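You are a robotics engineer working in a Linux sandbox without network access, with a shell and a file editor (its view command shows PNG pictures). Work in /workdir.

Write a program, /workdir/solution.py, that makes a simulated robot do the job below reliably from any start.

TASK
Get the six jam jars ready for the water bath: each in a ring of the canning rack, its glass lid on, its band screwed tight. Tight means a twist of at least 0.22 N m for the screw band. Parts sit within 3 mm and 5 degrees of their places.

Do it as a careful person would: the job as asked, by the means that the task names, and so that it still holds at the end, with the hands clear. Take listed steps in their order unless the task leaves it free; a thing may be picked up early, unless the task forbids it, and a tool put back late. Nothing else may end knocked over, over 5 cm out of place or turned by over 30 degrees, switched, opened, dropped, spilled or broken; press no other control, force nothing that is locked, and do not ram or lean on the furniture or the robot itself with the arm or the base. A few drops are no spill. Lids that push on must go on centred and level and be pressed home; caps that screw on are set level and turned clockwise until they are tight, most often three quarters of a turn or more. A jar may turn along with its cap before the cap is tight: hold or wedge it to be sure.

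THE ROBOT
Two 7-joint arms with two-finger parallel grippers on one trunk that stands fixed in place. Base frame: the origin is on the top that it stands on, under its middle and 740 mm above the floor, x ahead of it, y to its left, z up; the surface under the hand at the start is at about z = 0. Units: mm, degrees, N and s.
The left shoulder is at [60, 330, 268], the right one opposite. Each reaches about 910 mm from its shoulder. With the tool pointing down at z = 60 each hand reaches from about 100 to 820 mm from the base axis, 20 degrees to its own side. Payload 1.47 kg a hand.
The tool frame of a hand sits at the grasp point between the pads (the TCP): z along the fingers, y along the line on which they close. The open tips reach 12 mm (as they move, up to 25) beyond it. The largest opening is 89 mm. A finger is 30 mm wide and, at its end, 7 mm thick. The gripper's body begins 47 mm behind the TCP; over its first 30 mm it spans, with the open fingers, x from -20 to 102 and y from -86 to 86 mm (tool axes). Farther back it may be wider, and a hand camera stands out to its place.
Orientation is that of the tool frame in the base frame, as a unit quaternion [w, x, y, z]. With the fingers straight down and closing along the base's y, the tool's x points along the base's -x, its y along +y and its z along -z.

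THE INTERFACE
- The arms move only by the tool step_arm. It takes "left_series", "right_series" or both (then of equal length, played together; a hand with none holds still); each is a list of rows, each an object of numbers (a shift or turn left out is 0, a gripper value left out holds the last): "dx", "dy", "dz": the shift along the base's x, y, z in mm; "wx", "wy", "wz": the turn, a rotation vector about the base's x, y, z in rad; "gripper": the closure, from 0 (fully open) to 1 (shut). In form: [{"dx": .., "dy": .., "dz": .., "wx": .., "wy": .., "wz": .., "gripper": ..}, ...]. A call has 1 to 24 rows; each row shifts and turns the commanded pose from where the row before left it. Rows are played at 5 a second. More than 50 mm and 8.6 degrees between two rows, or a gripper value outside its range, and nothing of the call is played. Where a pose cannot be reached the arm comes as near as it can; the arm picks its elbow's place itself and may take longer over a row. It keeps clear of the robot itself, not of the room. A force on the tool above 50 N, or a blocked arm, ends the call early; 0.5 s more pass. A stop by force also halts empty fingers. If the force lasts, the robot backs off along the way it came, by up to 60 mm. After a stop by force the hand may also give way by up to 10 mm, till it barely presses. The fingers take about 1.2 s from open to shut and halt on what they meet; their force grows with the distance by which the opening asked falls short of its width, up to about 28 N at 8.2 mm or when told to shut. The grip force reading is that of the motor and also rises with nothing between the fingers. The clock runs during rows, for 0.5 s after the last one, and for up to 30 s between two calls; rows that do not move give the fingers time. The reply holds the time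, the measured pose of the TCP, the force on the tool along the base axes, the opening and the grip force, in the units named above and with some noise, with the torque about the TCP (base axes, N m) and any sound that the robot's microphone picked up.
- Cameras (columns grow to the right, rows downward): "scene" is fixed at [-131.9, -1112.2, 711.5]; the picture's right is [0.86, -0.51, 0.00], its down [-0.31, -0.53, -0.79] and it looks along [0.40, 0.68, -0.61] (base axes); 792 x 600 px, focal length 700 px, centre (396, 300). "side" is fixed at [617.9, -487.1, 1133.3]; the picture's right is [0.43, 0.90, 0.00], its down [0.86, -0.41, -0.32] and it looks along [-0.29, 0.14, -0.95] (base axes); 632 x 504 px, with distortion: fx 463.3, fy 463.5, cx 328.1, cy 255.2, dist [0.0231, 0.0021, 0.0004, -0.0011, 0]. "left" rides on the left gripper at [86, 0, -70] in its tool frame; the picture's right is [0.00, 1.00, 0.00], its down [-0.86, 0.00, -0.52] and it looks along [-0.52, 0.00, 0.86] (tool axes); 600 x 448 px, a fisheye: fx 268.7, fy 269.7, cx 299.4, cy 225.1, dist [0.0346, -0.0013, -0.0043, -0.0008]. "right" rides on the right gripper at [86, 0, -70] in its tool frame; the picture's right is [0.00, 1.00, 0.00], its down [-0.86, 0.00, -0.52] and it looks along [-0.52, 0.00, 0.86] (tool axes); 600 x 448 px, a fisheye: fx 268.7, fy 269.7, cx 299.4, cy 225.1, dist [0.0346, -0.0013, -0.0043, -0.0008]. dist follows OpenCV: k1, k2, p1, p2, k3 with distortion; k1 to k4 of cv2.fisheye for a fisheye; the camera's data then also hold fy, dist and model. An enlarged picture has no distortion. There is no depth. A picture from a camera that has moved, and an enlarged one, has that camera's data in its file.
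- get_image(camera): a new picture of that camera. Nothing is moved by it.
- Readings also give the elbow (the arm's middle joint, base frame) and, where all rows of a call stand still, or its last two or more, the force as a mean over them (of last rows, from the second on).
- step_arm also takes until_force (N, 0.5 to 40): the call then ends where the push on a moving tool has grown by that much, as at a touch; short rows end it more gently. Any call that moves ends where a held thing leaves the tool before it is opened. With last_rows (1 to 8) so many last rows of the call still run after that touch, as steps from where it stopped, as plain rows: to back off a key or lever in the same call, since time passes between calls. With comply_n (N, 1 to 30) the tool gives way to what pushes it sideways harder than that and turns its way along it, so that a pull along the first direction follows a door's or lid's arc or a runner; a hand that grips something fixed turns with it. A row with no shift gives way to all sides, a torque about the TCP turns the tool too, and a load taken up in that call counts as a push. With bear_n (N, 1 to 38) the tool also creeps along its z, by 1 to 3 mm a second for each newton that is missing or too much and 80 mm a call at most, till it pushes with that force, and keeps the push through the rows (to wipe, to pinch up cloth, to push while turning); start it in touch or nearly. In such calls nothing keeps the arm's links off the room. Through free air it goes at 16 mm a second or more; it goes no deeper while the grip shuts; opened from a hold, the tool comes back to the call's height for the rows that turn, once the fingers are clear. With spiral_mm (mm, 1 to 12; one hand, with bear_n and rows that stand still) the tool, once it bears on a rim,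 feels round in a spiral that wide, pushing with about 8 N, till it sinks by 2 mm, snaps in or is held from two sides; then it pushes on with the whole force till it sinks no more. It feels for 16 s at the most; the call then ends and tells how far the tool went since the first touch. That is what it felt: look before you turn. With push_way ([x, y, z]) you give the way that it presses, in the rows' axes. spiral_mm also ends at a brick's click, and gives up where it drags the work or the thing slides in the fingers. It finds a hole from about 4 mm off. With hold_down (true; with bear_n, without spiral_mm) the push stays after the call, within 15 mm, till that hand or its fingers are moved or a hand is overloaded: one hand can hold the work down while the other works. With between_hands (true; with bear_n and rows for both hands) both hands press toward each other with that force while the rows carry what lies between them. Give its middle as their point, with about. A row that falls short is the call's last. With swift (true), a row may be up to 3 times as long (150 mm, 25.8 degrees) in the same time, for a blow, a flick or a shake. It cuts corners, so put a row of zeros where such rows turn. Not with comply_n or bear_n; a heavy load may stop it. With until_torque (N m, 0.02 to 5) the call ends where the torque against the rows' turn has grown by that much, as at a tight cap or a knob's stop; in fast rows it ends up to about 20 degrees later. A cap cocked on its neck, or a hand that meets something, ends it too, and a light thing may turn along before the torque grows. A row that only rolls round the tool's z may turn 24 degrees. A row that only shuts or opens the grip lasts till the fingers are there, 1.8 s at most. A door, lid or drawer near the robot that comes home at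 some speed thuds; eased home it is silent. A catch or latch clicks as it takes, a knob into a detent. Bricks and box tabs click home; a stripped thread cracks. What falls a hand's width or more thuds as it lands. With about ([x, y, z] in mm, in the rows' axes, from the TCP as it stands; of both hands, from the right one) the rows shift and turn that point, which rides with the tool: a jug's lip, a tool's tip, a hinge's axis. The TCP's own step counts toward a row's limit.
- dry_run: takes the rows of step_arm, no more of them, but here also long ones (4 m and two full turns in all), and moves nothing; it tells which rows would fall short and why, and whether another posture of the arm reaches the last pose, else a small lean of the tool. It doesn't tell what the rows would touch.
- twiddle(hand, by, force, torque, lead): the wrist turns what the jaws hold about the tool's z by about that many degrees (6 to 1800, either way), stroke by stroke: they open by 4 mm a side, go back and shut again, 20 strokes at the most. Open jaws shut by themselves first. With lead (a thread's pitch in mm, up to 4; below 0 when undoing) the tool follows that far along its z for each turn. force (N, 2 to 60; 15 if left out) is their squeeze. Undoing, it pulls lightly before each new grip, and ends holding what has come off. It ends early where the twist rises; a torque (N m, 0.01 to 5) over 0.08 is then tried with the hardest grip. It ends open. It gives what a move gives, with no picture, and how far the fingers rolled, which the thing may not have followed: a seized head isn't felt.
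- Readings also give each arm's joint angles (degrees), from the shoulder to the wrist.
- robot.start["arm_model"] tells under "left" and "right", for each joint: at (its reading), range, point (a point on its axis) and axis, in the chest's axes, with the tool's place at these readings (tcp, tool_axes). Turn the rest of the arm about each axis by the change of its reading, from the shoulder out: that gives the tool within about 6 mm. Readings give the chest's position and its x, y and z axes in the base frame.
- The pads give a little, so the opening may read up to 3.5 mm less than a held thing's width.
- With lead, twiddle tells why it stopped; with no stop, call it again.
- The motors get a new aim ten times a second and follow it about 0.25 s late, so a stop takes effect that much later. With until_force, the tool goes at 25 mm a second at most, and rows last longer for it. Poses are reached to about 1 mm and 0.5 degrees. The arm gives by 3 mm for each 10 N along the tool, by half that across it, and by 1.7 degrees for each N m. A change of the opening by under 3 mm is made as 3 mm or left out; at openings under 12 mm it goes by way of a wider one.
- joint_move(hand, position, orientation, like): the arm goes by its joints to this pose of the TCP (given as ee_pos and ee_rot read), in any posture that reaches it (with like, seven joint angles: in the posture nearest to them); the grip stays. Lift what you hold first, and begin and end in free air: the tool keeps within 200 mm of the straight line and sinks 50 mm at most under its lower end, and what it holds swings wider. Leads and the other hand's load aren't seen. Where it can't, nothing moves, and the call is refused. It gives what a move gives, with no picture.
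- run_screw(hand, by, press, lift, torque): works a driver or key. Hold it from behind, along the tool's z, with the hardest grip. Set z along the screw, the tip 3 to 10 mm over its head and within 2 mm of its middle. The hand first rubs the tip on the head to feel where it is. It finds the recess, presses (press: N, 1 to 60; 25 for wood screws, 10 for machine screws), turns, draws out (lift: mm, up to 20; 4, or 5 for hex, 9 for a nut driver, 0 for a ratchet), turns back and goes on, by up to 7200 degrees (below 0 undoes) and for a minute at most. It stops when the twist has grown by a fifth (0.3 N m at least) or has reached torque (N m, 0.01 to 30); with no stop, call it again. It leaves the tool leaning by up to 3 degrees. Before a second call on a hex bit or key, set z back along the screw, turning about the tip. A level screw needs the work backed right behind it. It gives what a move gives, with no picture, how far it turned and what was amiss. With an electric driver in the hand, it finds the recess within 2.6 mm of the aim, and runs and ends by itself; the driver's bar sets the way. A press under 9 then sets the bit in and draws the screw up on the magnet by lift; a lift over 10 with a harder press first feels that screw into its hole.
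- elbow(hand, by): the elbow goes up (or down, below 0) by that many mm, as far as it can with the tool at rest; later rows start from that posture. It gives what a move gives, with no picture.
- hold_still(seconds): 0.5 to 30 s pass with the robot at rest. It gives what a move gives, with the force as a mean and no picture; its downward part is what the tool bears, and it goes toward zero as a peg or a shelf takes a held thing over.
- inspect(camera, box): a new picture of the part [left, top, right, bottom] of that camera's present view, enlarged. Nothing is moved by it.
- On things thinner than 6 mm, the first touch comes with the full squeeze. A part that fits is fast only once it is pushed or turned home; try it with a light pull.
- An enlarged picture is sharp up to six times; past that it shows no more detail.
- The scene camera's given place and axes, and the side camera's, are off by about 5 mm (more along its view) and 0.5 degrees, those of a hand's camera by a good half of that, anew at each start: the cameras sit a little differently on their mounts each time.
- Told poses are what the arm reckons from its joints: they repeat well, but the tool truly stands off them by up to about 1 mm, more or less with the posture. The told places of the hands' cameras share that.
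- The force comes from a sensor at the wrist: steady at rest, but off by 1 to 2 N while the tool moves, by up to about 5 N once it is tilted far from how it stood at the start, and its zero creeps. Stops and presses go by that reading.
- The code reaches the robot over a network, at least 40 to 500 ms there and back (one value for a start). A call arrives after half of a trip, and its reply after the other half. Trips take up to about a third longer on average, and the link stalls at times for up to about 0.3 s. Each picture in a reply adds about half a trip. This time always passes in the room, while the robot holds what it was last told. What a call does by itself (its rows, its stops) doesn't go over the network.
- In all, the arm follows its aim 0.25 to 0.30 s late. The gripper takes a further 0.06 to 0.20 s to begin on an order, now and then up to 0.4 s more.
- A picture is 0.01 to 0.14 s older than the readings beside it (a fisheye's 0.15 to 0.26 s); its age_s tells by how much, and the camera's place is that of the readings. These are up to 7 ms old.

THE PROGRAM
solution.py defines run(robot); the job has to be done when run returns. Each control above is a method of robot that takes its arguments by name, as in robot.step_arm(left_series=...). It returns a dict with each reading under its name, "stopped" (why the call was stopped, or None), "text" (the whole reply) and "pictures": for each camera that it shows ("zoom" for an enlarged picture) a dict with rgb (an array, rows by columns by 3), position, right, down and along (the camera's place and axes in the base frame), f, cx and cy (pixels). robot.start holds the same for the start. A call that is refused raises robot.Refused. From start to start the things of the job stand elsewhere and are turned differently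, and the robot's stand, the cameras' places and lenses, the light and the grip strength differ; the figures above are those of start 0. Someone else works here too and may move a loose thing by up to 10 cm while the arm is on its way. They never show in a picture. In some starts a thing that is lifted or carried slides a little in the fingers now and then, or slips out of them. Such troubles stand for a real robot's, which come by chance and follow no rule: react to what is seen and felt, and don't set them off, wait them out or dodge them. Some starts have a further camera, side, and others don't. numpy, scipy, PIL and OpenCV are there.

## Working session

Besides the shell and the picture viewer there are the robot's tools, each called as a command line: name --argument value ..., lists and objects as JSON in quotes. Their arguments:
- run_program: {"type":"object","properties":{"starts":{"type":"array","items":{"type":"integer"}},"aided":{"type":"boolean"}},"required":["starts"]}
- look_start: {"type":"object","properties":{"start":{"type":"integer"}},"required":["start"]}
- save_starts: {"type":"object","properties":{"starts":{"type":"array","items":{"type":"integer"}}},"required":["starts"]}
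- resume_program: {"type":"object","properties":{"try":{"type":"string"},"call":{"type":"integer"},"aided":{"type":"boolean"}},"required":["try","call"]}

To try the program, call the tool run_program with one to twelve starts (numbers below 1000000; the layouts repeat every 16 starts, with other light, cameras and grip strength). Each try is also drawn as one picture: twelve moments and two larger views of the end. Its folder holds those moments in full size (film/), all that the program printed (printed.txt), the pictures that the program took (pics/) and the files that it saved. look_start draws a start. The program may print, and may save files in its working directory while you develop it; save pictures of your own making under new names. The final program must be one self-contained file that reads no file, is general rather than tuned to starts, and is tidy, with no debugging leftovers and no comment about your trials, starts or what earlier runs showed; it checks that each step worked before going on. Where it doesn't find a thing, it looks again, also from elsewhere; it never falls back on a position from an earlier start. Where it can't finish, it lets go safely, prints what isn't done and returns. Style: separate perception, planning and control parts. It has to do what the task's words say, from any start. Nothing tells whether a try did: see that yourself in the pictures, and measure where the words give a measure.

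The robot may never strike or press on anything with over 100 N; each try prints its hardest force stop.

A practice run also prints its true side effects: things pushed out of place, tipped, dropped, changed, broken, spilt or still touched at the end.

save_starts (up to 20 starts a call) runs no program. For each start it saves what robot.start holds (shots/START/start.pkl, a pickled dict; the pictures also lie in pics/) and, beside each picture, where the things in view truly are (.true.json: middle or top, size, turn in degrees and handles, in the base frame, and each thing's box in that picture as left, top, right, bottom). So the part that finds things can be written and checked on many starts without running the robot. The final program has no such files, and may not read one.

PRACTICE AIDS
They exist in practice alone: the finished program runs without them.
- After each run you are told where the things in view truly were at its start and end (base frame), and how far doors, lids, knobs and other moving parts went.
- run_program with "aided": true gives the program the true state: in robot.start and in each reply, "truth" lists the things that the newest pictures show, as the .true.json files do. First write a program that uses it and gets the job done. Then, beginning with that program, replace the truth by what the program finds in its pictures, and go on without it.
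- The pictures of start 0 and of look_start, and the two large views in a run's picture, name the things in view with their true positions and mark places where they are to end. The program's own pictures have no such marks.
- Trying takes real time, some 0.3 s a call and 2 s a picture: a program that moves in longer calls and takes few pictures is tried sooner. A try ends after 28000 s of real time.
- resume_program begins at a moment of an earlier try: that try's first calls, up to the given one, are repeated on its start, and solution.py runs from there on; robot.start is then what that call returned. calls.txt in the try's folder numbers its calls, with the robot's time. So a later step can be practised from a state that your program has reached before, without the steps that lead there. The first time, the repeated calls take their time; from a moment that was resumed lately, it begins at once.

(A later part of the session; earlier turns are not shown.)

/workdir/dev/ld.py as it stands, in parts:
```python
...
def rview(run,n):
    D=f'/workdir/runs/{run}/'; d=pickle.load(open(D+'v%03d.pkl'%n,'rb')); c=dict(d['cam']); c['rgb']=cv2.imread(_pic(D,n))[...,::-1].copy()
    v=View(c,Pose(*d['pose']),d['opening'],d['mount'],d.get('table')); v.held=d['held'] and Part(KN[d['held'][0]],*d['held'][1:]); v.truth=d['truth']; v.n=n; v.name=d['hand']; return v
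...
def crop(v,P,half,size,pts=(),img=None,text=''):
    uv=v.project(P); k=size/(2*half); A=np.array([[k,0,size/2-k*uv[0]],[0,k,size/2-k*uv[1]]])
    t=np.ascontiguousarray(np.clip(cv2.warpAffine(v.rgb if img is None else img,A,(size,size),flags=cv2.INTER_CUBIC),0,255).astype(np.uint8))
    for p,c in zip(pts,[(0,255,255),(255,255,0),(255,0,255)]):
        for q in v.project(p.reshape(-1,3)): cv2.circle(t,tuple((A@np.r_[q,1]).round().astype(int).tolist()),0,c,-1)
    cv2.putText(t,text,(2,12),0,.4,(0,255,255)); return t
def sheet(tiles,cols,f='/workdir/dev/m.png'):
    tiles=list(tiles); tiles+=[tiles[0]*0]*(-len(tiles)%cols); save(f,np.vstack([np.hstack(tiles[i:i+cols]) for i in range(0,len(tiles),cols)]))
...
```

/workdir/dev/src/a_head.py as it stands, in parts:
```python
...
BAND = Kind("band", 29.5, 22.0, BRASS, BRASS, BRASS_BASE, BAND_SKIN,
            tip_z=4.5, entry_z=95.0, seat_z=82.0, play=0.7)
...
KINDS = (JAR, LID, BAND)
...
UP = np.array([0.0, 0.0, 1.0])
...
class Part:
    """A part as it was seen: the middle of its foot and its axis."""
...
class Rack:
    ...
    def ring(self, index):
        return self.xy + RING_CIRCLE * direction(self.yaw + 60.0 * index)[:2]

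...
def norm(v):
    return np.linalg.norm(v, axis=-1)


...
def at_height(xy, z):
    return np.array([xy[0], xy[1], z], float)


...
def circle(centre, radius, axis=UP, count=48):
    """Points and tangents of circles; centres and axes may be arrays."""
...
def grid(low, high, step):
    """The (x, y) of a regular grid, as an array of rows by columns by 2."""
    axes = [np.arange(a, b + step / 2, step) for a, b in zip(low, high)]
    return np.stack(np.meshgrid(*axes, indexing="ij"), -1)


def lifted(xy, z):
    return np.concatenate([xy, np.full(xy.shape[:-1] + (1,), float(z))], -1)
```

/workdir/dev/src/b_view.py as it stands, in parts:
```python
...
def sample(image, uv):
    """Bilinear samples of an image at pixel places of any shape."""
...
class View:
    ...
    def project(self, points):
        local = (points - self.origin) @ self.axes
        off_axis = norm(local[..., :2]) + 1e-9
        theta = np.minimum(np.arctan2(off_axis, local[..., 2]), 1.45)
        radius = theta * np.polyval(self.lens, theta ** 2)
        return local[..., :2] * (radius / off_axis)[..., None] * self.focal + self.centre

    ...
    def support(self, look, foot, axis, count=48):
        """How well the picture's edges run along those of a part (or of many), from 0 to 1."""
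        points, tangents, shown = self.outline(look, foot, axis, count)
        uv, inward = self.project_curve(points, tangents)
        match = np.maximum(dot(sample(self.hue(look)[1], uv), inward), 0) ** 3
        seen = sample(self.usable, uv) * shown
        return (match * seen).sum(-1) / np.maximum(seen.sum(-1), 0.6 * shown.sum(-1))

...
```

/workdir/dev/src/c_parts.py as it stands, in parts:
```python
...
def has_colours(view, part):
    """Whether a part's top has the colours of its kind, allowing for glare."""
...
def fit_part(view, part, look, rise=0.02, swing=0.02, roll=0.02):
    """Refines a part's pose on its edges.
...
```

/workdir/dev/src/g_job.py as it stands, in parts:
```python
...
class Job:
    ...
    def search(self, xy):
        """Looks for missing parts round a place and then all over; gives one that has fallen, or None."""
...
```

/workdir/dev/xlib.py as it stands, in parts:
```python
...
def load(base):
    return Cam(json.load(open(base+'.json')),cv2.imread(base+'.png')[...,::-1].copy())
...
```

```bash
cd /workdir; cat dev/src/e_plan.py dev/src/c_parts.py
```

```text
# ---------------------------------------------------------------------------
# Planning
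# ---------------------------------------------------------------------------

HAND_LENGTH = 246.8     # from the wrist to the TCP, along the tool
WRIST_OFFSET = 76.0     # and across it
WRIST_RANGE = (137.0, 630.0)
MAX_ROLL = 160.0        # of the camera's side, from straight away from the shoulder
TRAVEL_Z = 120.0        # an empty hand travels above all parts
CARRY_Z = 30.0          # a part is carried low, so that it does not fall far if it slips,
GAP = 16.0              # and this far over what lies in its way
FINGER_ROOM = 14.0      # how much wider than a part the hand opens to take it
LEANS = (0, 8, 16, 24, 32, -24, -32, -40)
LEAN_LIMITS = (-66.0, 36.0)     # beyond these the hand or its camera meets the table
HOVER = 125.0 * UP      # from here the hand looks at what it is about to take


def arm_plane(shoulder, pose):
    """Distance and bearing of the hand's root from the shoulder, and the hand's roll."""
    out = (pose.position - HAND_LENGTH * pose.axes[:, 2] - shoulder)[:2]
    return np.array([norm(out), bearing(out), wrap(pose.heading - bearing(out))])


def reach_margin(shoulder, pose):
    """By how many mm (or degrees) a downward pose is within an arm's reach."""
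    _, azimuth, roll = arm_plane(shoulder, pose)
    along, outward = pose.axes[:, 2], direction(azimuth)
    wrist = (pose.position - HAND_LENGTH * along
             - WRIST_OFFSET * unit(outward - along * (outward @ along)) - shoulder)
    return min(norm(wrist) - WRIST_RANGE[0], WRIST_RANGE[1] - norm(wrist),
               wrist @ outward - 50, MAX_ROLL - abs(roll), 150 - abs(azimuth))


def hand_points(opening, held=None):
    """Points on the underside of the hand and of what it holds, in the tool's frame."""
    half, tip = opening / 2, finger_reach(opening)
    groups = [((-15, 0, 15), (half, half + 7), (tip,)),
              ((0,), (half + 13,), (tip - 10,)),
              ((-14, 14), (half + 20,), (-18,)),
              ((-14, 14), (half + 33,), (-30,)),
              ((-14, 14), (half + 47,), (-45,)),
              ((-33, 0, 33), (0, 28, 55), (-47,)),
              ((55, 75, 95, 112), (0, 22), (-57,)),
              ((-58,), (0, 20), (-78,)),
              ((-45, 45), (0, 35), (-130, -190, -250))]
    points = np.array([point for group in groups for point in itertools.product(*group)], float)
    return np.vstack([points, points * [1, -1, 1], *(held.hull() if held else ())])


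def beside_and_above(pose, points, obstacles):
    """How far each of the hand's points is beside and above each obstacle near it."""
    world = pose.position + points @ pose.axes.T
    near = obstacles[norm(obstacles[:, :2] - pose.position[:2]) < obstacles[:, 2] + 250]
    return norm(world[:, None, :2] - near[:, :2]) - near[:, 2], world[:, None, 2] - near[:, 3]


def clearance(pose, points, obstacles, enough=25.0):
    """The least distance from the hand's points to the obstacles."""
    return float(np.maximum(*beside_and_above(pose, points, obstacles)).min(initial=enough))


def passing_z(pose, points, obstacles, margin=10.0):
    """The height of the TCP at which the hand passes over all that is below it."""
    beside, above = beside_and_above(pose.at_z(0), points, obstacles)
    return GAP - above[beside < margin].min(initial=0)


def upright_lean(axis):
    """The lean of the hand that stands an axis, told in the tool's frame, upright."""
    return np.degrees(np.arctan2(-axis[0], -axis[2]))


def planned_hold(kind, lean=0.0):
    """How a part sits in the tool's frame when it is taken with a leaning hand.

    From the side, the pads take it round the middle.
    """
    axis = UP @ tool_axes(0.0, lean)
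    sidelong = np.clip((abs(lean) - 40) / 18, 0, 1)
    contact = np.array([np.clip(lean / 5, -8, 8), 0.0, finger_reach(kind.width) - 8 * sidelong])
    return Part(kind, contact - np.interp(sidelong, [0, 1], [kind.tip_z, 0.45 * kind.height]) * axis, axis)


def stance(held):
    """How a held part can be set down: as near to upright as the hand can lean."""
    up = UP @ tool_axes(0.0, np.clip(upright_lean(held.axis), *LEAN_LIMITS))
    below = ((held.middle - hand_points(held.kind.width, held)) @ up).max()
    return Part(held.kind, held.middle - below * up, up)


def holding_pose(held, foot, heading):
    """The pose in which a held part stands upright on the given foot."""
    off = np.cross(held.axis, -UP)
    axes = tool_axes(heading) @ turn(unit(off), angle_between(held.axis, -UP))
    return Pose(foot - axes @ held.foot, axes)


def ranked_poses(shoulder, best_roll, held, foot, obstacles, placing=False):
    """(merit, pose) of the headings at which an arm can take or set down a part, best first."""
    spare = 8.0 if placing else FINGER_ROOM
    points = hand_points(held.kind.width + spare)
    ranked = []
    for roll in np.arange(-150.0, 151.0, 10.0):
        pose = holding_pose(held, foot, bearing(foot - shoulder) + roll)
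        margin = min(25, reach_margin(shoulder, pose), reach_margin(shoulder, pose.shifted(HOVER)))
        if margin > 0 and (room := clearance(pose, points, obstacles, spare)) > 2:
            ranked.append((room + margin / 5 - abs(roll - best_roll) / 50, pose))
    return sorted(ranked, key=lambda item: -item[0])


def grasps(shoulder, best_roll, part, obstacles, leans=LEANS):
    """(merit, pose) of the ways to take a part; the hand leans only where it must."""
    ranked = []
    for lean in leans:
        held = planned_hold(part.kind, lean)
        ranked += [(merit - abs(lean) / 2, pose)
                   for merit, pose in ranked_poses(shoulder, best_roll, held, part.foot, obstacles)]
        if any(merit > 10 - abs(lean) / 2 for merit, _ in ranked):
            break
    return sorted(ranked, key=lambda item: -item[0])


def righting_grasps(shoulder, part, obstacles):
    """(merit, pose) of the ways to take a fallen part, the better the further they can right it."""
    base = part if part.tilt < 100 else Part(part.kind, part.along(1), -part.axis)
    points = hand_points(part.kind.width + FINGER_ROOM)
    ranked = []
    for heading, lean in itertools.product(range(0, 360, 10), range(-56, 33, 8)):
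        axes = tool_axes(bearing(base.axis) + heading, lean)
        skew = abs(90 - angle_between(base.axis, axes[:, 1]))
        pose = Pose(base.middle - axes @ planned_hold(part.kind, upright_lean(base.axis @ axes)).middle, axes)
        margin = min(25, reach_margin(shoulder, pose), reach_margin(shoulder, pose.shifted(HOVER)))
        if skew < 12 and margin > 0 and (room := clearance(pose, points, obstacles, 8.0)) > 0:
            held = pose.local(part)
            tilt_left = angle_between(held.axis, stance(held).axis)
            ranked.append((room + margin / 5 - skew / 2 - tilt_left / 4 - abs(lean) / 16, pose))
    return sorted(ranked, key=lambda item: -item[0])


def untried_first(ranked, headings):
    """The poses of a ranking, with those last whose heading has been tried."""
    return sorted((pose for _, pose in ranked),
                  key=lambda pose: sum(abs(wrap(pose.heading - tried)) < 70 for tried in headings))


def strain(shoulder, xy):
    """How awkward it is for an arm to work at a place."""
    return (max(norm(xy - shoulder[:2]) - 400, 0) / 100) ** 2


def swing(shoulder, start, goal):
    """Poses at the goal's height that lead round the shoulder from one pose to another."""
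    first, last = arm_plane(shoulder, start), arm_plane(shoulder, goal)
    lean, end_lean = (turn(UP, -pose.heading) @ pose.axes for pose in (start, goal))
    change, tipping = last - first, np.degrees(rotation_between(lean, end_lean))
    length = np.hypot(change[0], np.radians(change[1]) * max(first[0], last[0]))
    poses = []
    for share in np.linspace(0, 1, int(max(length / 28, abs(change[2]) / 16, norm(tipping) / 8)) + 2):
        distance, azimuth, roll = first + share * change
        axes = turn(UP, azimuth + roll) @ turn(tipping, share) @ lean
        position = shoulder + distance * direction(azimuth) + HAND_LENGTH * axes[:, 2]
        poses.append(Pose(position, axes).at_z(goal.position[2]))
    return poses


def exposure(poses, obstacles):
    """The length of a way, each piece weighted by the size of all that it leads over."""
    places = np.array([pose.position[:2] for pose in poses])
    over = norm(places[1:, None] - obstacles[:, :2]) < obstacles[:, 2] + 35
    return norm(np.diff(places, axis=0)) @ (1 + over @ obstacles[:, 2:].prod(-1) / 1000)


def routes(shoulder, start, goal, opening, held, obstacles):
    """Lists of poses that lead up, over and down to a goal, the best first.

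    With a part in the hand they keep low, and bow out to go round things rather than over them.
    """
    straight, points = swing(shoulder, start, goal), hand_points(opening, held)
    bulge = np.sin(np.linspace(0, np.pi, len(straight)))
    bows = sorted(lifted(grid((-240, -240), (240, 240), 60), 0).reshape(-1, 3), key=norm)
    ways = [[pose.shifted(share * bow) for pose, share in zip(straight, bulge)]
            for bow in bows if norm(bow) < 16 * len(straight)]
    hang = max(-(points @ pose.axes[2]).min() for pose in (start, goal))
    lowest = max(TRAVEL_Z + hang, min(start.position[2], goal.position[2]))
    if held:
        lowest = max(CARRY_Z + hang, held.kind.height + 8 + finger_reach(opening))
        ways.sort(key=lambda way: exposure(way, obstacles))
    for way in ways:
        heights = [max(lowest, passing_z(pose, points, obstacles, min(10, 30 * share)))
                   for pose, share in zip(way, bulge)]
        way = list(map(Pose.at_z, way, ndimage.maximum_filter1d(heights, 3 if held else 2 * len(way))))
        margins = [reach_margin(shoulder, pose) for pose in way]
        if max(heights) < lowest + 250 and min(margins) > min(margins[0], margins[-1], 30) - 20:
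            yield way + [goal]


def way_off_rim(pose, held, force, moment):
    """The level way that frees a part which bears on a rim; short if it hardly bears."""
    lever = (pose.world(held).foot - pose.position) / 1000
    contact = np.cross(UP, moment - np.cross(lever, force)) * 1000 / held.kind.radius
    push = at_height(force, 0) + (contact if held.kind is BAND else -contact)
    return push / max(norm(push), 2.5)


def side_pose(side, position):
    """A level hand that points across the robot, with its camera below."""
    return Pose(position, tool_axes(90.0 * side, 90.0))


def ring_matches(view, kind):
    """Places on the table where the edges of a kind of part show."""
    height, step = kind.top.edges[0][1], 1.5
    span = np.clip(1.3 * (view.origin[2] - height), 30, 450) + 33
    places = view.origin[:2] + grid((-span, -span), (span, span), step)
    uv = view.project(lifted(places, height))
    edges = edge_field(sample(view.tone, uv), 0.8, 0.25) * sample(view.usable, uv)[..., None]
    offset = grid((-33, -33), (33, 33), step)
    weight = sum(np.exp(-0.5 * (norm(offset) - abs(radius)) ** 2) for radius, _, _ in kind.top.edges)
    doubled = 2 * np.arctan2(offset[..., 0], offset[..., 1])
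    score = sum(cv2.filter2D(edges[..., i], -1, weight * wave(doubled) / weight.sum())
                for i, wave in enumerate((np.cos, np.sin)))
    peaks = places[(score > 0.35) & (score == ndimage.maximum_filter(score, 9))]
    return peaks[view.slant(lifted(peaks, height)) < 1.3]


def has_colours(view, part):
    """Whether a part's top has the colours of its kind, allowing for glare."""
    radius, height, _ = part.kind.top.edges[0]
    rings = [view.tint_at(circle(part.foot + height * part.axis, r, part.axis, 24)[0])
             for r in (8, 15, radius - 4, radius + 4)]
    light, red, blue = np.concatenate(rings[:3]).T
    _, hole, rim, outside = (np.median(ring, axis=0) for ring in rings)
    if part.kind is JAR:
        return ((np.median(red) > 0.3 or np.median(light) > outside[0] + 0.5)
                and np.percentile(red, 10) > -0.06 and np.percentile(blue, 20) > 0.15)
    if part.kind is LID:
        on_table = view.shows_table(circle(part.foot + height * part.axis, radius + 6)[0]).mean() > 0.85
        least_red = np.percentile(red, 10)
        return least_red < (0.03 if on_table else -0.06) and np.percentile(blue, 20) > 0.08 + least_red / 2
    golden = np.percentile(rings[2][:, 2], 20) < max(hole[2], 0) - 0.1
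    return hole[1] < 0.35 and rim[1] < 0.55 and (golden or rim[0] > hole[0] + 0.5)


def fit_part(view, part, look, rise=0.02, swing=0.02, roll=0.02):
    """Refines a part's pose on its edges.

    rise, swing and roll tell how unsure its height is, and its tilts about the tool's y and x.
    """
    height = look.edges[0][1]

    def placed(v):
        axis = turn(view.hand.axes[:, :2] @ v[3:], 1.0) @ part.axis
        return v[:3] - height * axis, axis

    def misfit(v):
        return view.misfit(view.outline(look, *placed(v), 96)[0], traced)

    values = expected = np.r_[part.foot + height * part.axis, 0.0, 0.0]
    for reach in (3, 2, 1.5):
        traced = view.trace(*view.outline(look, *placed(values), 96), reach, look)
        values = robust_fit(misfit, values, expected, [5, 5, rise, roll, swing])
    return Part(part.kind, *placed(values), score=float(view.support(look, *placed(values))))


def find_parts(view):
    """The parts that stand upright on the table, the surest first."""
    found = []
    for kind in (*KINDS, CLOSED_JAR):
        radius, height, _ = kind.top.edges[0]
        for xy in ring_matches(view, kind):
            part = Part(kind, at_height(xy, 0))
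            around = circle(at_height(xy, height), radius + 10)[0]
            if has_colours(view, part) and view.shows_table(around).mean() > 0.1:
                found.append(fit_part(view, part, kind.top))
    parts = []
    for part in sorted(found, key=lambda p: -p.score):
        if (part.score > (0.6 if part.kind is JAR else 0.8)
                and all(norm(part.xy - other.xy) > 50 for other in parts)):
            parts.append(part)
    return parts


def find_near(view, kind, foot, span=6.0, heights=(0.0,)):
    """The upright part of a kind whose foot is near the given one, or None."""
    shifts = grid((-span, -span), (span, span), 1.0).reshape(-1, 2)
    feet = np.concatenate([foot + lifted(shifts, z) for z in heights])
    best = feet[view.support(kind.top, feet, UP).argmax()]
    part = fit_part(view, Part(kind, best), kind.top, 0.02 if len(heights) == 1 else 2.0)
    return part if part.score > (0.5 if kind is JAR else 0.65) and has_colours(view, part) else None


def find_held(view, held):
    """Where a held part is now, in the tool's frame.

    It can only have slid along the pads and turned about the closing line. Its distance shows
    poorly, so what has not plainly moved stays, and what has is taken to have slid downwards.
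    """
    look = held.kind.body
    height = look.edges[0][1]
    view = copy.copy(view)
    view.usable = np.ones_like(view.usable)     # the fingers hide nothing that is between them
    expected = view.hand.world(held)
    top = expected.foot + height * expected.axis
    along_x, closing, along_z = view.hand.axes.T

    def search(span, step, swing):
        tops = top + grid((-span, -span), (span, span), step).reshape(-1, 2) @ [along_x, along_z]
        axes = turn(closing, np.arange(-swing, swing + 1.0, 2.0)) @ expected.axis
        scores = np.array([view.support(look, tops - height * axis, axis, 32) for axis in axes])
        i, j = np.unravel_index(scores.argmax(), scores.shape)
        best = Part(held.kind, tops[j] - height * axes[i], axes[i])
        return fit_part(view, best, look, 0.3, swing + 0.02)

    part, turned = search(9, 0.6, 0), search(18, 1.2, 30)
    if turned.score > part.score + 0.1:
        part = turned
    else:
        moved = part.foot - expected.foot
        ray, ahead = unit(top - view.origin), np.cross(UP, closing)
        if abs(moved @ np.cross(ray, closing)) < 1.2:
            part.foot = expected.foot + closing * (moved @ closing)
        else:
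            part.foot = part.foot - ray * np.clip(moved @ ahead / (ray @ ahead), -4, 4)
    return replace(view.hand.local(part), score=part.score)


def skin_match(sights, kind, middles, axes):
    """How well colours and edges bear out a part in each of many poses; 1 is a good match.

    sights are pairs of a view and its evidence.
    """
    feet, votes, areas = middles - kind.height / 2 * axes, 0.0, 0.0
    for (*start, _), (*end, colour) in itertools.pairwise(kind.skin):
        count = int(norm(np.subtract(end, start)) / 5) + 1
        step = np.subtract(end, start) / count
        for radius, height in start + np.outer(np.arange(count) + 0.5, step):
            points, tangents = circle(feet + height * axes, radius, axes, 20)
            normals = radius * (step[1] * np.cross(tangents, axes[:, None]) - step[0] * axes[:, None])
            for view, evidence in sights:
                rays = view.origin - points
                area = np.maximum(dot(normals, rays), 0) / norm(rays) ** 3
                votes += dot(area, sample(evidence, view.project(points))[..., colour])
                areas += area.sum(-1)
    edges = 0.0
    for view, _ in sights:
        facing = dot(axes, unit(view.origin - middles))
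        edges += np.max([view.support(kind.top, feet, axes, 24) * (facing > 0.3),
                         view.support(kind.body, feet, axes, 24) * (np.abs(facing) < 0.7),
                         view.support(kind.base, feet, axes, 24) * (facing < -0.3)], 0) ** 2
    return votes / np.median(areas) + 0.6 * edges / len(sights)


def fit_skin(sights, kind, middle, axes, spread):
    """The pose that suits some sights best, by a random search from a place and several axes."""
    random, middles = np.random.default_rng(0), np.tile(middle, (len(axes), 1))
    for spread in np.geomspace(spread, spread / 5, 12):
        noise = random.normal(0, spread, (2, len(axes), 360 // len(axes), 3))
        noise[:, :, 0] = 0
        middles = (middles[:, None] + noise[0]).reshape(-1, 3)
        axes = unit(axes[:, None] + noise[1] / 25).reshape(-1, 3)
        middles[:, 2] = np.maximum(middles[:, 2], np.abs(axes[:, 2]) * kind.height / 2
                                   + norm(axes[:, :2]) * (kind.radius - 2))
        scores = skin_match(sights, kind, middles, axes)
        families = scores.reshape(noise.shape[1:3])
        best = families.argmax(1) + families.shape[1] * np.arange(len(families))
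        best = best[np.argsort(-scores[best])[:int(0.8 * len(best)) + 1]]
        middles, axes = middles[best], axes[best]
    return Part(kind, middles[0] - kind.height / 2 * axes[0], axes[0], scores.max())


def settled(part):
    """Corrects the pose of a part that touches the table to one in which it can rest there."""
    tilt = 90 * round(part.tilt / 90)
    if part.hull()[:, 2].min() > 6 or abs(part.tilt - tilt) > 15:
        return part
    axis = turn(direction(bearing(part.axis) + 90), tilt) @ UP
    middle = at_height(part.middle, part.kind.radius if tilt == 90 else part.kind.height / 2)
    return replace(part, foot=middle - part.kind.height / 2 * axis, axis=axis)


def find_fallen(views, kinds, known, places):
    """A part in any pose, over one of some places, that explains what the known parts do not."""
    sights = [(view, view.evidence(known)) for view in views]
    spots = np.concatenate([lifted(places, z) for z in (10, 30, 50, 70, 90, 110)])
    axes = unit(np.array([axis for axis in itertools.product((-1, 0, 1), repeat=3) if any(axis)]))
    for kind in kinds:
        votes = np.array([sample(cv2.blur(evidence[..., kind.colours].max(-1, initial=0), (31, 31)),
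                                 view.project(spots)) * (view.slant(spots) < 1.6)
                          for view, evidence in sights])
        promise = np.sqrt(np.sort(np.abs(votes), 0)[-3:]).sum(0)
        for _ in range(3):
            spot = promise.argmax()
            promise[norm(spots - spots[spot]) < 70] = 0
            clearest = [sights[i] for i in np.argsort(-votes[:, spot])[:3] if votes[i, spot] > 0.1]
            if len(clearest) > 1 and (rough := fit_skin(clearest, kind, spots[spot], axes, 9)).score > 0.55:
                either_way = np.outer([1, 1, -1, -1], rough.axis)
                return settled(fit_skin(clearest, kind, rough.middle, either_way, 3))
    return None
```

```bash
cd /workdir; cat dev/ld.py; cat dev/t10.py | head -30; ls runs/035_start33/v3[6-9]*.pkl
```

```text
"""loads the solution parts + saved pictures for offline tests"""
import glob,json,sys,re,time
import numpy as np,cv2
for _f in sorted(glob.glob('/workdir/dev/src/[a-y]*.py')): exec(compile(open(_f).read(),_f,'exec'),globals())
np.set_printoptions(precision=2,suppress=True,linewidth=170)
_s,_c=0.5186,0.8550
_CT=np.array([[0,1,0],[-_c,0,-_s],[-_s,0,_c]]).T
def view(base,opening=88.8,mount=np.zeros(6)):
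    d=json.load(open(base+'.json')); d['rgb']=cv2.imread(base+'.png')[...,::-1].copy()
    A=np.array([d['right'],d['down'],d['along']]).T; T=A@_CT.T
    return View(d,Pose(np.array(d['position'])-T@[87.2,0,-70.5],T),opening,mount)
def save(f,im): cv2.imwrite(f,np.ascontiguousarray(im[...,::-1]).astype(np.uint8) if im.ndim==3 else im)
import pickle,os
KN={k.name:k for k in (*KINDS,CLOSED_JAR)}
NM={'red jam jar':JAR,'glass lid':LID,'screw band':BAND}
def rview(run,n):
    D=f'/workdir/runs/{run}/'; d=pickle.load(open(D+'v%03d.pkl'%n,'rb')); c=dict(d['cam']); c['rgb']=cv2.imread(_pic(D,n))[...,::-1].copy()
    v=View(c,Pose(*d['pose']),d['opening'],d['mount'],d.get('table')); v.held=d['held'] and Part(KN[d['held'][0]],*d['held'][1:]); v.truth=d['truth']; v.n=n; v.name=d['hand']; return v
def rviews(run): return [rview(run,int(os.path.basename(f)[1:-4])) for f in sorted(glob.glob(f'/workdir/runs/{run}/v*.pkl'),key=lambda f:int(os.path.basename(f)[1:-4]))]
def crop(v,P,half,size,pts=(),img=None,text=''):
    uv=v.project(P); k=size/(2*half); A=np.array([[k,0,size/2-k*uv[0]],[0,k,size/2-k*uv[1]]])
    t=np.ascontiguousarray(np.clip(cv2.warpAffine(v.rgb if img is None else img,A,(size,size),flags=cv2.INTER_CUBIC),0,255).astype(np.uint8))
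    for p,c in zip(pts,[(0,255,255),(255,255,0),(255,0,255)]):
        for q in v.project(p.reshape(-1,3)): cv2.circle(t,tuple((A@np.r_[q,1]).round().astype(int).tolist()),0,c,-1)
    cv2.putText(t,text,(2,12),0,.4,(0,255,255)); return t
def sheet(tiles,cols,f='/workdir/dev/m.png'):
    tiles=list(tiles); tiles+=[tiles[0]*0]*(-len(tiles)%cols); save(f,np.vstack([np.hstack(tiles[i:i+cols]) for i in range(0,len(tiles),cols)]))
def _pic(D,n):
    ns=sorted(int(os.path.basename(f)[1:-4]) for f in glob.glob(D+'v*.pkl'))
    ps=sorted((f for f in glob.glob(D+'pics/*.png') if not os.path.basename(f).startswith('000')),key=lambda f:int(os.path.basename(f).split('_')[0]))
    return ps[-len(ns):][ns.index(n)]
from ld import *
import types
# offline dry test of choose on checkpoints
def note(*a): pass
def mkjob(ck,start=0):
    r=types.SimpleNamespace(start=pickle.load(open(f'/workdir/shots/{start}/start.pkl','rb'))); job=Job(r); c=pickle.load(open(ck,'rb')); b=job.bench
    job.stages=c['stages']; b.rack=Rack(*c['rack']); b.loose=[Part(KN[p[0]],*p[1:]) for p in c['loose']]; b.bare=c['bare']; return job
for run in sys.argv[1:]:
    job=mkjob(min(glob.glob(f'/workdir/runs/{run}/ck*.pkl'),key=lambda f:int(f.split('ck')[-1][:-4]))); t=time.time(); print(run,job.bench.rack)
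    for stage in range(3):
        out=[]
        for _ in range(6):
            ch=job.choose(job.bench.parts(KINDS[stage]),[r for r in range(6) if job.stages[r]==stage])
            if not ch: out.append('none'); break
            a,p,r,l=ch; job.bench.forget(p); job.stages[r]+=1; a.station=None; job.other(a).station='parked'
            out.append('%s %d>%d%s'%(a.hand[0],norm(p.xy-a.shoulder[:2]),norm(job.bench.rack.ring(r)-a.shoulder[:2]),'' if l and l[0]==0 else l))
        print('  ',*out,sep=' | ')
    print('%.1f s'%(time.time()-t))
runs/035_start33/v363.pkl
runs/035_start33/v371.pkl
runs/035_start33/v387.pkl
runs/035_start33/v391.pkl
runs/035_start33/v397.pkl
```

```bash
cd /workdir; cat dev/src/b_view.py
```

```text
# ---------------------------------------------------------------------------
# Perception
# ---------------------------------------------------------------------------

CAMERA_PLACE = np.array([86.0, 0.0, -70.0])     # in the tool's frame
CAMERA_SIGHT = np.array([-0.52, 0.0, 0.86])


def sample(image, uv):
    """Bilinear samples of an image at pixel places of any shape."""
    flat = uv.reshape(-1, 2).astype(np.float32)
    padded = np.resize(flat, (-(-len(flat) // 1024), 1024, 2))
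    values = cv2.remap(image, padded, None, cv2.INTER_LINEAR)
    values = values.reshape(-1, *image.shape[2:])[:len(flat)]
    return values.reshape(uv.shape[:-1] + image.shape[2:])


def edge_field(image, blur, floor):
    """Edge direction as a doubled-angle vector whose length saturates at one."""
    smooth = cv2.GaussianBlur(image, (0, 0), blur)
    du = cv2.Scharr(smooth, -1, 1, 0, scale=1 / 32)
    dv = cv2.Scharr(smooth, -1, 0, 1, scale=1 / 32)
    uu, vv, uv = (du * du).sum(-1), (dv * dv).sum(-1), (du * dv).sum(-1)
    return np.dstack([uu - vv, 2 * uv]) / (uu + vv + floor ** 2)[..., None]


class View:
    """A picture from a hand's fisheye camera.

    mount corrects the camera's told place: a shift (mm) and a rotation vector
    (degrees), both in tool axes.
    """

    def __init__(self, picture, hand, opening, mount, table_colour=None):
        self.rgb = picture["rgb"].astype(np.float32)
        self.hand, self.opening = hand, opening
        self.told_axes = np.array([picture[k] for k in ("right", "down", "along")], float).T
        self.focal = np.array([picture["f"], picture.get("fy", picture["f"])])
        self.centre = np.array([picture["cx"], picture["cy"]])
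        self.lens = np.r_[np.asarray(picture["dist"], float)[3::-1], 1.0]
        self.remount(mount)
        self.table_colour = self._commonest_green() if table_colour is None else table_colour

    def remount(self, mount):
        self.origin = self.hand.position + self.hand.axes @ (CAMERA_PLACE + mount[:3])
        self.axes = turn(self.hand.axes @ mount[3:], 1.0) @ self.told_axes

    def project(self, points):
        local = (points - self.origin) @ self.axes
        off_axis = norm(local[..., :2]) + 1e-9
        theta = np.minimum(np.arctan2(off_axis, local[..., 2]), 1.45)
        radius = theta * np.polyval(self.lens, theta ** 2)
        return local[..., :2] * (radius / off_axis)[..., None] * self.focal + self.centre

    def project_curve(self, points, tangents):
        """Pixel places of curve points and the curve's normals in the picture."""
        uv = self.project(points)
        along = unit(self.project(points + 0.2 * tangents) - uv)
        return uv, np.stack([along[..., 1], -along[..., 0]], -1)

    def silhouette(self, points, grow=0):
        """Mask of the convex outline of some points."""
        mask = np.zeros(self.rgb.shape[:2], np.uint8)
        hull = cv2.convexHull(self.project(points.reshape(-1, 3)).round().astype(np.int32))
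        cv2.fillConvexPoly(mask, hull, 1)
        return cv2.dilate(mask, np.ones((2 * grow + 1,) * 2, np.uint8)) > 0

    @cached_property
    def usable(self):
        """One where the picture shows the room, zero on the lens's rim and the hand."""
        rows, cols = np.indices(self.rgb.shape[:2])
        mask = np.hypot(cols - self.centre[0], rows - self.centre[1]) < 1.1 * self.focal[0]
        mask[:2] = False
        half = self.opening / 2
        tip = finger_reach(self.opening)
        boxes = [((-22, 22), (-52, 52), (-60, -47))]
        for side in (-1, 1):
            boxes.append(((-15, 15), (side * half, side * (half + 10)), (tip - 38, tip)))
            boxes.append(((-14, 14), (side * (half - 5), side * (half + 40)), (-55, tip - 38)))
        for box in boxes:
            corners = np.array(list(itertools.product(*box)))
            mask &= ~self.silhouette(self.hand.position + corners @ self.hand.axes.T, grow=2)
        return mask.astype(np.float32)

    @property
    def tone(self):
        """The picture with its highlights compressed, so that edges in shade count too."""
        return np.sqrt(self.rgb + 4.0)

    @lru_cache(maxsize=9)
    def hue(self, look):
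        """The picture in the hue of a look, and its gradient, whose length saturates at one."""
        image = (60 * np.log(self.rgb + 8) if look.dark else self.rgb) @ np.float32(look.hue)
        slope = np.dstack(np.gradient(cv2.GaussianBlur(image, (0, 0), 1.0))[::-1])
        return image, slope / np.hypot(norm(slope), 2.0)[..., None]

    @cached_property
    def wires(self):
        """How much brighter each pixel is than what lies beside it, from 0 to 1."""
        grey = cv2.GaussianBlur(self.tone.min(-1), (0, 0), 0.7)
        ridge = np.maximum(grey - cv2.GaussianBlur(grey, (0, 0), 2.5), 0)
        return ridge / (ridge + 0.7) * self.usable

    def _commonest_green(self):
        """The colour of the table, in a view from high up."""
        spots = self.project(lifted(self.origin[:2] + grid((-250, -250), (250, 250), 8), 0))
        colours = sample(self.rgb, spots)[sample(self.usable, spots) > 0.9]
        greenness = colours[:, 1] / (colours[:, 0] + colours[:, 2] + 20)
        return np.median(colours[greenness > np.percentile(greenness, 40)], axis=0)

    def tint(self, rgb):
        """Log brightness, redness and blueness of colours, against the table's."""
        red, green, blue = np.moveaxis(np.log((rgb + 8) / (self.table_colour + 8)), -1, 0)
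        return np.stack([green, red - green, blue - green], -1)

    def tint_at(self, points):
        return self.tint(sample(self.rgb, self.project(points)))

    def shows_table(self, points):
        """Whether the line of sight through each point plainly ends on the bare table."""
        tint = self.tint_at(points)
        return ((norm(tint[..., 1:]) < 0.15) & (np.abs(tint[..., 0] + 0.25) < 0.65)
                & (sample(self.usable, self.project(points)) > 0.9))

    def evidence(self, known):
        """How much each pixel speaks for or against each colour of the palette, from -1 to 1.

        Glare and deep shade tell little, and what the known parts hide tells nothing.
        """
        tint = self.tint(cv2.GaussianBlur(self.rgb, (0, 0), 0.7))[..., 1:]
        grey = self.tint(np.zeros(3))[1:]
        nearest = np.argmin([norm(tint - np.float32(colour)) for colour in (*PALETTE, grey, (0, 0))], 0)
        votes = np.float32([*(1.7 * np.eye(4) - 0.7), [-0.1] * 4, [-1.0] * 4])[nearest]
        for part in known:
            votes[self.silhouette(part.hull(), grow=1) & np.isin(nearest, part.kind.colours)] = 0
        return votes * self.usable[..., None]

    def slant(self, points):
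        """The tangent of the angle from the vertical at which points are seen."""
        sight = self.origin - points
        return norm(sight[..., :2]) / np.maximum(sight[..., 2], 1.0)

    def outline(self, look, foot, axis, count=48):
        """Points and tangents of the edges of a part (or of many), and which of them show.

        The tangents run anticlockwise round the part, as the camera sees it.
        """
        foot, axis = np.broadcast_arrays(foot, axis)
        above = dot(self.origin - foot, axis)[..., None]
        aside = self.origin - foot - above * axis
        curves, shown = [], []
        for radius, height, side in look.edges:
            centre, facing = foot + height * axis, np.sign(above - height)
            points, tangents = circle(centre, abs(radius), axis, count)
            curves.append((points, tangents * np.sign(radius) * facing[..., None]))
            shown.append(side * facing * dot(points - centre[..., None, :], self.origin - points) >= 0)
        for side in (-1, 1) if look.flank else ():
            radius, low, high = look.flank
            cos = np.minimum(radius / norm(aside), 1.0)[..., None]
            out = cos * unit(aside) + side * np.sqrt(1 - cos ** 2) * np.cross(axis, unit(aside))
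            along = axis[..., None, :] * np.ones((count // 4, 1))
            heights = np.linspace(low, high, count // 4)[:, None]
            curves.append(((foot + radius * out)[..., None, :] + heights * along, side * along))
            shown.append(np.repeat(cos < 1, count // 4, -1))
        return *joined(curves), np.concatenate(shown, -1)

    def support(self, look, foot, axis, count=48):
        """How well the picture's edges run along those of a part (or of many), from 0 to 1."""
        points, tangents, shown = self.outline(look, foot, axis, count)
        uv, inward = self.project_curve(points, tangents)
        match = np.maximum(dot(sample(self.hue(look)[1], uv), inward), 0) ** 3
        seen = sample(self.usable, uv) * shown
        return (match * seen).sum(-1) / np.maximum(seen.sum(-1), 0.6 * shown.sum(-1))

    def trace(self, points, tangents, shown, reach, look=None):
        """Finds the edge of a look (or else a wire) beside each curve point, within reach pixels.

        Gives the pixel places, the normals and which of the points have one.
        """
        uv, normal = self.project_curve(points, tangents)
        steps = np.arange(-reach - 2, reach + 2.01, 0.125)
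        across = uv[:, None] + normal[:, None] * steps[:, None]
        if look:
            profile = sample(self.hue(look)[0], across)
            strength = 8 * ndimage.gaussian_filter1d(profile, 5, 1, order=1, mode="nearest")
        else:
            profile = sample(self.rgb, across).mean(-1)
            strength = -64 * ndimage.gaussian_filter1d(profile, 7, 1, order=2, mode="nearest")
        strength, steps = strength[:, 16:-16], steps[16:-16]
        best = strength.argmax(1)
        found = ((best > 0) & (best < len(steps) - 1) & (strength.max(1) > 3)
                 & (sample(self.usable, uv) > 0.9) & shown)
        return uv + normal * steps[best, None], normal, found

    def misfit(self, points, traced):
        """Pixel distances from curve points to what trace() found for them."""
        uv, normal, found = traced
        return ((self.project(points) - uv) * normal).sum(-1)[found]


def finger_reach(opening):
    """How far the fingertips stand out beyond the TCP."""
    return float(np.interp(opening, [0, 30, 52, 60, 75, 89], [25, 24, 21.5, 20.2, 16.7, 12]))


def robust_fit(misfit, values, expected, spread):
    """Gauss-Newton on pixel misfits that discounts outliers, with a prior on the values."""
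    prior = np.diag((0.5 / np.asarray(spread, float)) ** 2)
    for _ in range(4):
        error = misfit(values)
        slope = np.stack([(misfit(values + step) - error) / 0.01
                          for step in 0.01 * np.eye(len(values))], 1)
        weighted = slope.T / (1 + (error / 0.4) ** 2)
        values = values - np.linalg.solve(weighted @ slope + prior,
                                          weighted @ error + prior @ (values - expected))
    return values


def find_rack(view):
    """The best match of the rack's wires anywhere in a view, and its score."""
    step = 1.5
    places = view.origin[:2] + grid((-480, -480), (480, 480), step)
    wires = sample(view.wires, view.project(lifted(places, WIRE_Z)))
    radius = norm(grid((-126, -126), (126, 126), step))
    score = 1.0
    for wanted in (HUB_RADIUS, HOOP_RADIUS):
        kernel = np.exp(-0.5 * ((radius - wanted) / 1.2) ** 2)
        score = score * cv2.filter2D(wires, -1, (kernel / kernel.sum()).astype(np.float32))
    xy = places[np.unravel_index(score.argmax(), score.shape)]
    outlines = rack_outline(Rack(np.zeros(2), 0.0))[0] @ turn(UP, -np.arange(180.0))
    scores = sample(view.wires, view.project(at_height(xy, 0) + outlines)).mean(-1)
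    return Rack(xy.copy(), float(scores.argmax())), scores.max()


def fit_rack(views, rack, mount=None):
    """Refines the rack's pose on its wires and gives it with the share of wire that fits.

    With a mount, the camera's mount is refined too and given as a third value;
    that needs views from several turns of the hand.
    """
    values = np.r_[rack.xy, rack.yaw, [] if mount is None else mount]

    def outline(v):
        if mount is not None:
            for view in views:
                view.remount(v[3:])
        return rack_outline(Rack(v[:2], v[2]))

    def misfit(v):
        points = outline(v)[0]
        return np.concatenate([view.misfit(points, t) for view, t in zip(views, traced)])

    for reach in (5, 3, 2, 1.5):
        curve = outline(values)
        traced = [view.trace(*curve, True, reach) for view in views]
        values = robust_fit(misfit, values, np.r_[values[:3], np.zeros(len(values) - 3)],
                            [20, 20, 20, 3, 3, 3, 0.2, 0.2, 0.2][:len(values)])
    share = (np.abs(misfit(values)) < 0.5).sum() / (len(views) * len(curve[0]))
    return Rack(values[:2], values[2]), share, values[3:]


def match_rack(views):
    """The rack in the views of a camera whose mount is not known: (rack, score, rough mount).

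    A camera sits off most along its line of sight, and that changes the rack's apparent size.
    """
    matches = []
    for offset, view in itertools.product(range(-15, 16, 5), views):
        mount = np.r_[offset * CAMERA_SIGHT, 0.0, 0.0, 0.0]
        view.remount(mount)
        matches.append((*find_rack(view), mount))
    return max(matches, key=lambda match: match[1])


def fit_mount(views):
    """Gives what fit_rack() does, from views of the rack at several turns of the hand."""
    rack, _, mount = match_rack(views)
    slopes, offsets = [], []
    for view in views:
        view.remount(mount)
        offset = find_rack(view)[0].xy - rack.xy
        if norm(offset) < 30:
            slopes.extend(np.hstack([np.eye(2), -view.hand.axes[:2, :2]]))
            offsets.extend(offset)
    shifts = np.linalg.lstsq(slopes, offsets, rcond=None)[0]
    rack.xy, mount[:2] = rack.xy + shifts[:2], mount[:2] + shifts[2:]
    for _ in range(3):
        rack, share, mount = fit_rack(views, rack, mount)
    return rack, share, mount
```

```bash
cd /workdir/dev; cat > t20.py <<'E'
from ld import *
run=sys.argv[1]; ns=map(int,sys.argv[5:]); rack=Rack(np.array([float(sys.argv[2]),float(sys.argv[3])]),float(sys.argv[4]))
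tiles=[]
for n in ns:
    v=rview(run,n)
    for r in range(6):
        out=[]
        for kind in KINDS:
            foot=at_height(rack.ring(r),kind.seat_z); heights=(-6,-4,-2,0,2) if kind is BAND else (0,)
            shifts = grid((-6,-6),(6,6),1.0).reshape(-1,2); feet=np.concatenate([foot+lifted(shifts,z) for z in heights])
            best=feet[v.support(kind.top,feet,UP).argmax()]; p=fit_part(v,Part(kind,best),kind.top,0.02 if len(heights)==1 else 2.0)
            out.append('%.2f%s'%(p.score,'c' if has_colours(v,p) else '-'))
        print(n,r,out)
        tiles.append(crop(v,at_height(rack.ring(r),88),50,200,text=' '.join(out)))
sheet(tiles,6)
E
python3 t20.py 035_start33 374.4 -85 96.83 387 391 397
```

```text
387 0 ['0.98c', '0.10-', '0.26-']
387 1 ['0.92c', '0.07-', '0.24-']
387 2 ['0.26-', '0.97c', '0.36-']
387 3 ['0.19-', '0.98c', '0.35-']
387 4 ['0.18-', '0.97c', '0.23c']
387 5 ['0.27-', '0.89-', '0.22c']
391 0 ['0.89c', '0.16-', '0.30c']
391 1 ['0.86c', '0.25-', '0.25c']
391 2 ['0.32-', '0.96c', '0.33-']
391 3 ['0.26-', '0.96c', '0.24-']
391 4 ['0.31-', '0.91-', '0.26c']
391 5 ['0.25-', '0.95-', '0.28c']
397 0 ['0.67c', '0.42-', '0.24-']
397 1 ['0.97c', '0.30-', '0.22-']
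397 2 ['0.18-', '0.97c', '0.32-']
397 3 ['0.21-', '0.97c', '0.29-']
397 4 ['0.24-', '0.97-', '0.35-']
397 5 ['0.20-', '0.98-', '0.30-']
```

View /workdir/dev/m.png

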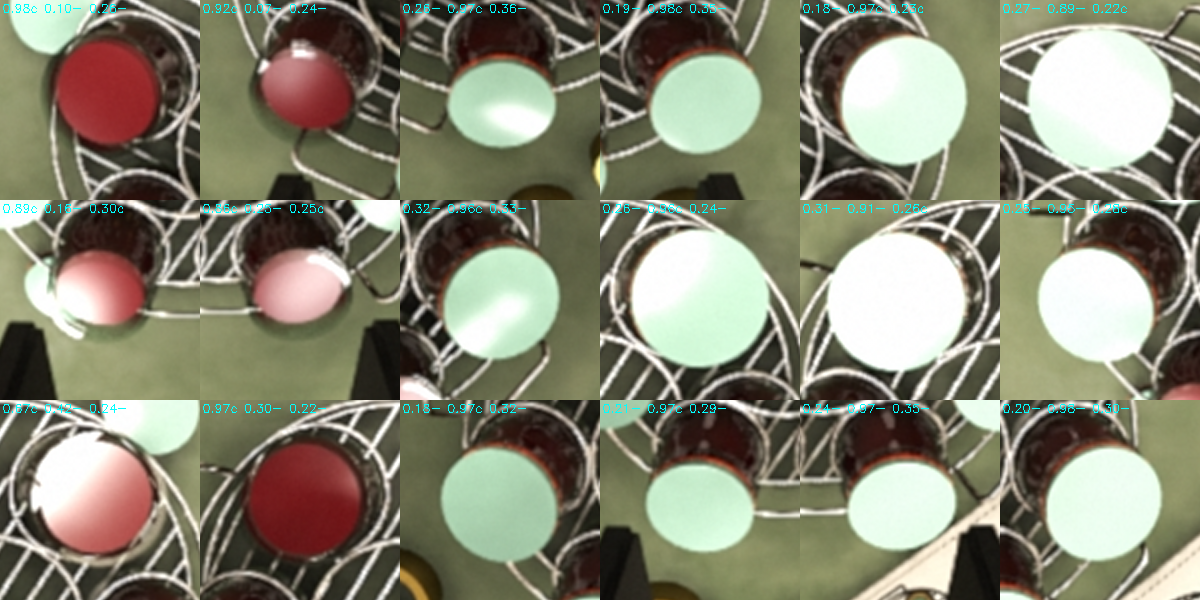

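```bash
cd /workdir/dev; ls -d ../runs/03[0-2]* ../runs/02[5-9]* | xargs -n1 basename | tr '\n' ' '; du -sh ../runs; cat > t21.py <<'E'
from ld import *
rows=[]
for D in sorted(glob.glob('/workdir/runs/'+sys.argv[1])):
    run=os.path.basename(D); log=open(D+'/log.txt').read()
    m=re.search(r'\[(\d+) \d+s\] SETBACK',log); stop=int(m.group(1))-25 if m else 1e9
    cks=sorted((pickle.load(open(f,'rb')) for f in glob.glob(D+'/ck*.pkl')),key=lambda c:c['n'])
    for n in sorted(int(os.path.basename(f)[1:-4]) for f in glob.glob(D+'/v*.pkl')):
        a=[c for c in cks if c['n']<=n]; b=[c for c in cks if c['n']>=n]
        if not a or not b or n>stop: continue
        d=pickle.load(open(D+'/v%03d.pkl'%n,'rb')); rack=Rack(*b[0]['rack'])
        if d['held'] or norm(d['pose'][0][:2]-rack.xy)>130: continue
        v=rview(run,n)
        for r in range(6):
            if a[-1]['stages'][r]!=b[0]['stages'][r]: continue
            out=[]
            for kind in KINDS:
                foot=at_height(rack.ring(r),kind.seat_z); heights=(-6,-4,-2,0,2) if kind is BAND else (0,)
                shifts = grid((-6,-6),(6,6),1.0).reshape(-1,2); feet=np.concatenate([foot+lifted(shifts,z) for z in heights])
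                best=feet[v.support(kind.top,feet,UP).argmax()]; p=fit_part(v,Part(kind,best),kind.top,0.02 if len(heights)==1 else 2.0)
                out+= [p.score,bool(has_colours(v,p))]
            rows.append((run,n,r,min(3,b[0]['stages'][r]),*out,float(sample(v.usable,v.project(circle(at_height(rack.ring(r),90),28)[0])).mean())))
pickle.dump(rows,open(sys.argv[2],'wb'))
E
(time python3 t21.py '032*[02468]' s1.pk) 2>&1 | tail -3 & python3 t21.py '032*[13579]' s2.pk; wait
cat > t22.py <<'E'
import pickle,numpy as np
rows=pickle.load(open('s1.pk','rb'))+pickle.load(open('s2.pk','rb'))
A=np.array([r[3:] for r in rows],float); print(len(A))
np.set_printoptions(precision=2,suppress=True)
for st in range(4):
    for k in range(3):
        s=A[A[:,0]==st]
        if k==st-1:
            s=s[s[:,7]>0.9]; print('stage',st,'kind',k,'TRUE',len(s),np.percentile(s[:,1+2*k],[0,1,5,25,50]),'no colour',(s[:,2+2*k]==0).sum(),np.sort(s[s[:,2+2*k]==0,1+2*k])[:12])
        else: print('stage',st,'kind',k,'false',len(s),np.sort(s[:,1+2*k])[-6:],'with colour',np.sort(s[s[:,2+2*k]==1,1+2*k])[-4:])
E
python3 t22.py
```

```text
025_start32 025_start34 025_start36 025_start37 025_start38 025_start39 025_start41 025_start43 025_start44 025_start45 025_start46 025_start47 026_start32 026_start37 027_start33 027_start35 027_start40 027_start46 028_start46 029_start46 030_start46 031_start46 032_start10 032_start34 032_start41 032_start43 032_start46 032_start48 032_start49 032_start5 032_start51 032_start52 032_start54 032_start55 3.2G	../runs
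real	0m57.726s
user	0m56.710s
sys	0m0.263sTraceback (most recent call last):
  File "/workdir/dev/t21.py", line 4, in <module>
    run=os.path.basename(D); log=open(D+'/log.txt').read()
                                 ~~~~^^^^^^^^^^^^^^
FileNotFoundError: [Errno 2] No such file or directory: '/workdir/runs/032_start55/log.txt'
Traceback (most recent call last):
  File "/workdir/dev/t22.py", line 2, in <module>
    rows=pickle.load(open('s1.pk','rb'))+pickle.load(open('s2.pk','rb'))
                                                     ~~~~^^^^^^^^^^^^^^
FileNotFoundError: [Errno 2] No such file or directory: 's2.pk'
```

```bash
cd /workdir/dev; sed -i "s|    run=os.path.basename(D); log=|    if not os.path.exists(D+'/log.txt'): continue\n    run=os.path.basename(D); log=|" t21.py; python3 t21.py '032*[13579]' s2.pk & python3 t21.py '025*' s3.pk; wait; sed -i "s|^rows=.*|rows=sum((pickle.load(open(f's{i}.pk','rb')) for i in (1,2,3)),[])|" t22.py; python3 t22.py; df -h /workdir | tail -1
```

```text
2334
stage 0 kind 0 false 410 [0.31 0.33 0.34 0.35 0.69 0.75] with colour []
stage 0 kind 1 false 410 [0.42 0.43 0.44 0.45 0.55 0.56] with colour [0.18 0.55 0.56]
stage 0 kind 2 false 410 [0.35 0.36 0.38 0.46 0.82 0.86] with colour [0.35 0.36 0.38 0.86]
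stage 1 kind 0 TRUE 429 [0.59 0.68 0.76 0.85 0.91] no colour 1 [0.85]
stage 1 kind 1 false 599 [0.42 0.42 0.43 0.44 0.46 0.46] with colour [0.24 0.26 0.27 0.37]
stage 1 kind 2 false 599 [0.3  0.3  0.31 0.32 0.32 0.34] with colour [0.29 0.3  0.3  0.31]
stage 2 kind 0 false 456 [0.38 0.39 0.39 0.39 0.42 0.46] with colour []
stage 2 kind 1 TRUE 351 [0.76 0.81 0.88 0.93 0.95] no colour 1 [0.96]
stage 2 kind 2 false 456 [0.38 0.39 0.39 0.39 0.4  0.41] with colour [0.35 0.35 0.35 0.36]
stage 3 kind 0 false 869 [0.41 0.41 0.42 0.42 0.43 0.48] with colour []
stage 3 kind 1 false 869 [0.64 0.64 0.64 0.69 0.78 0.78] with colour [0.64 0.69 0.78 0.78]
stage 3 kind 2 TRUE 668 [0.69 0.78 0.85 0.96 0.98] no colour 28 [0.69 0.74 0.74 0.75 0.77 0.8  0.8  0.8  0.8  0.81 0.81 0.81]
/dev/vda        252G  4.7G   77G   6% /
```

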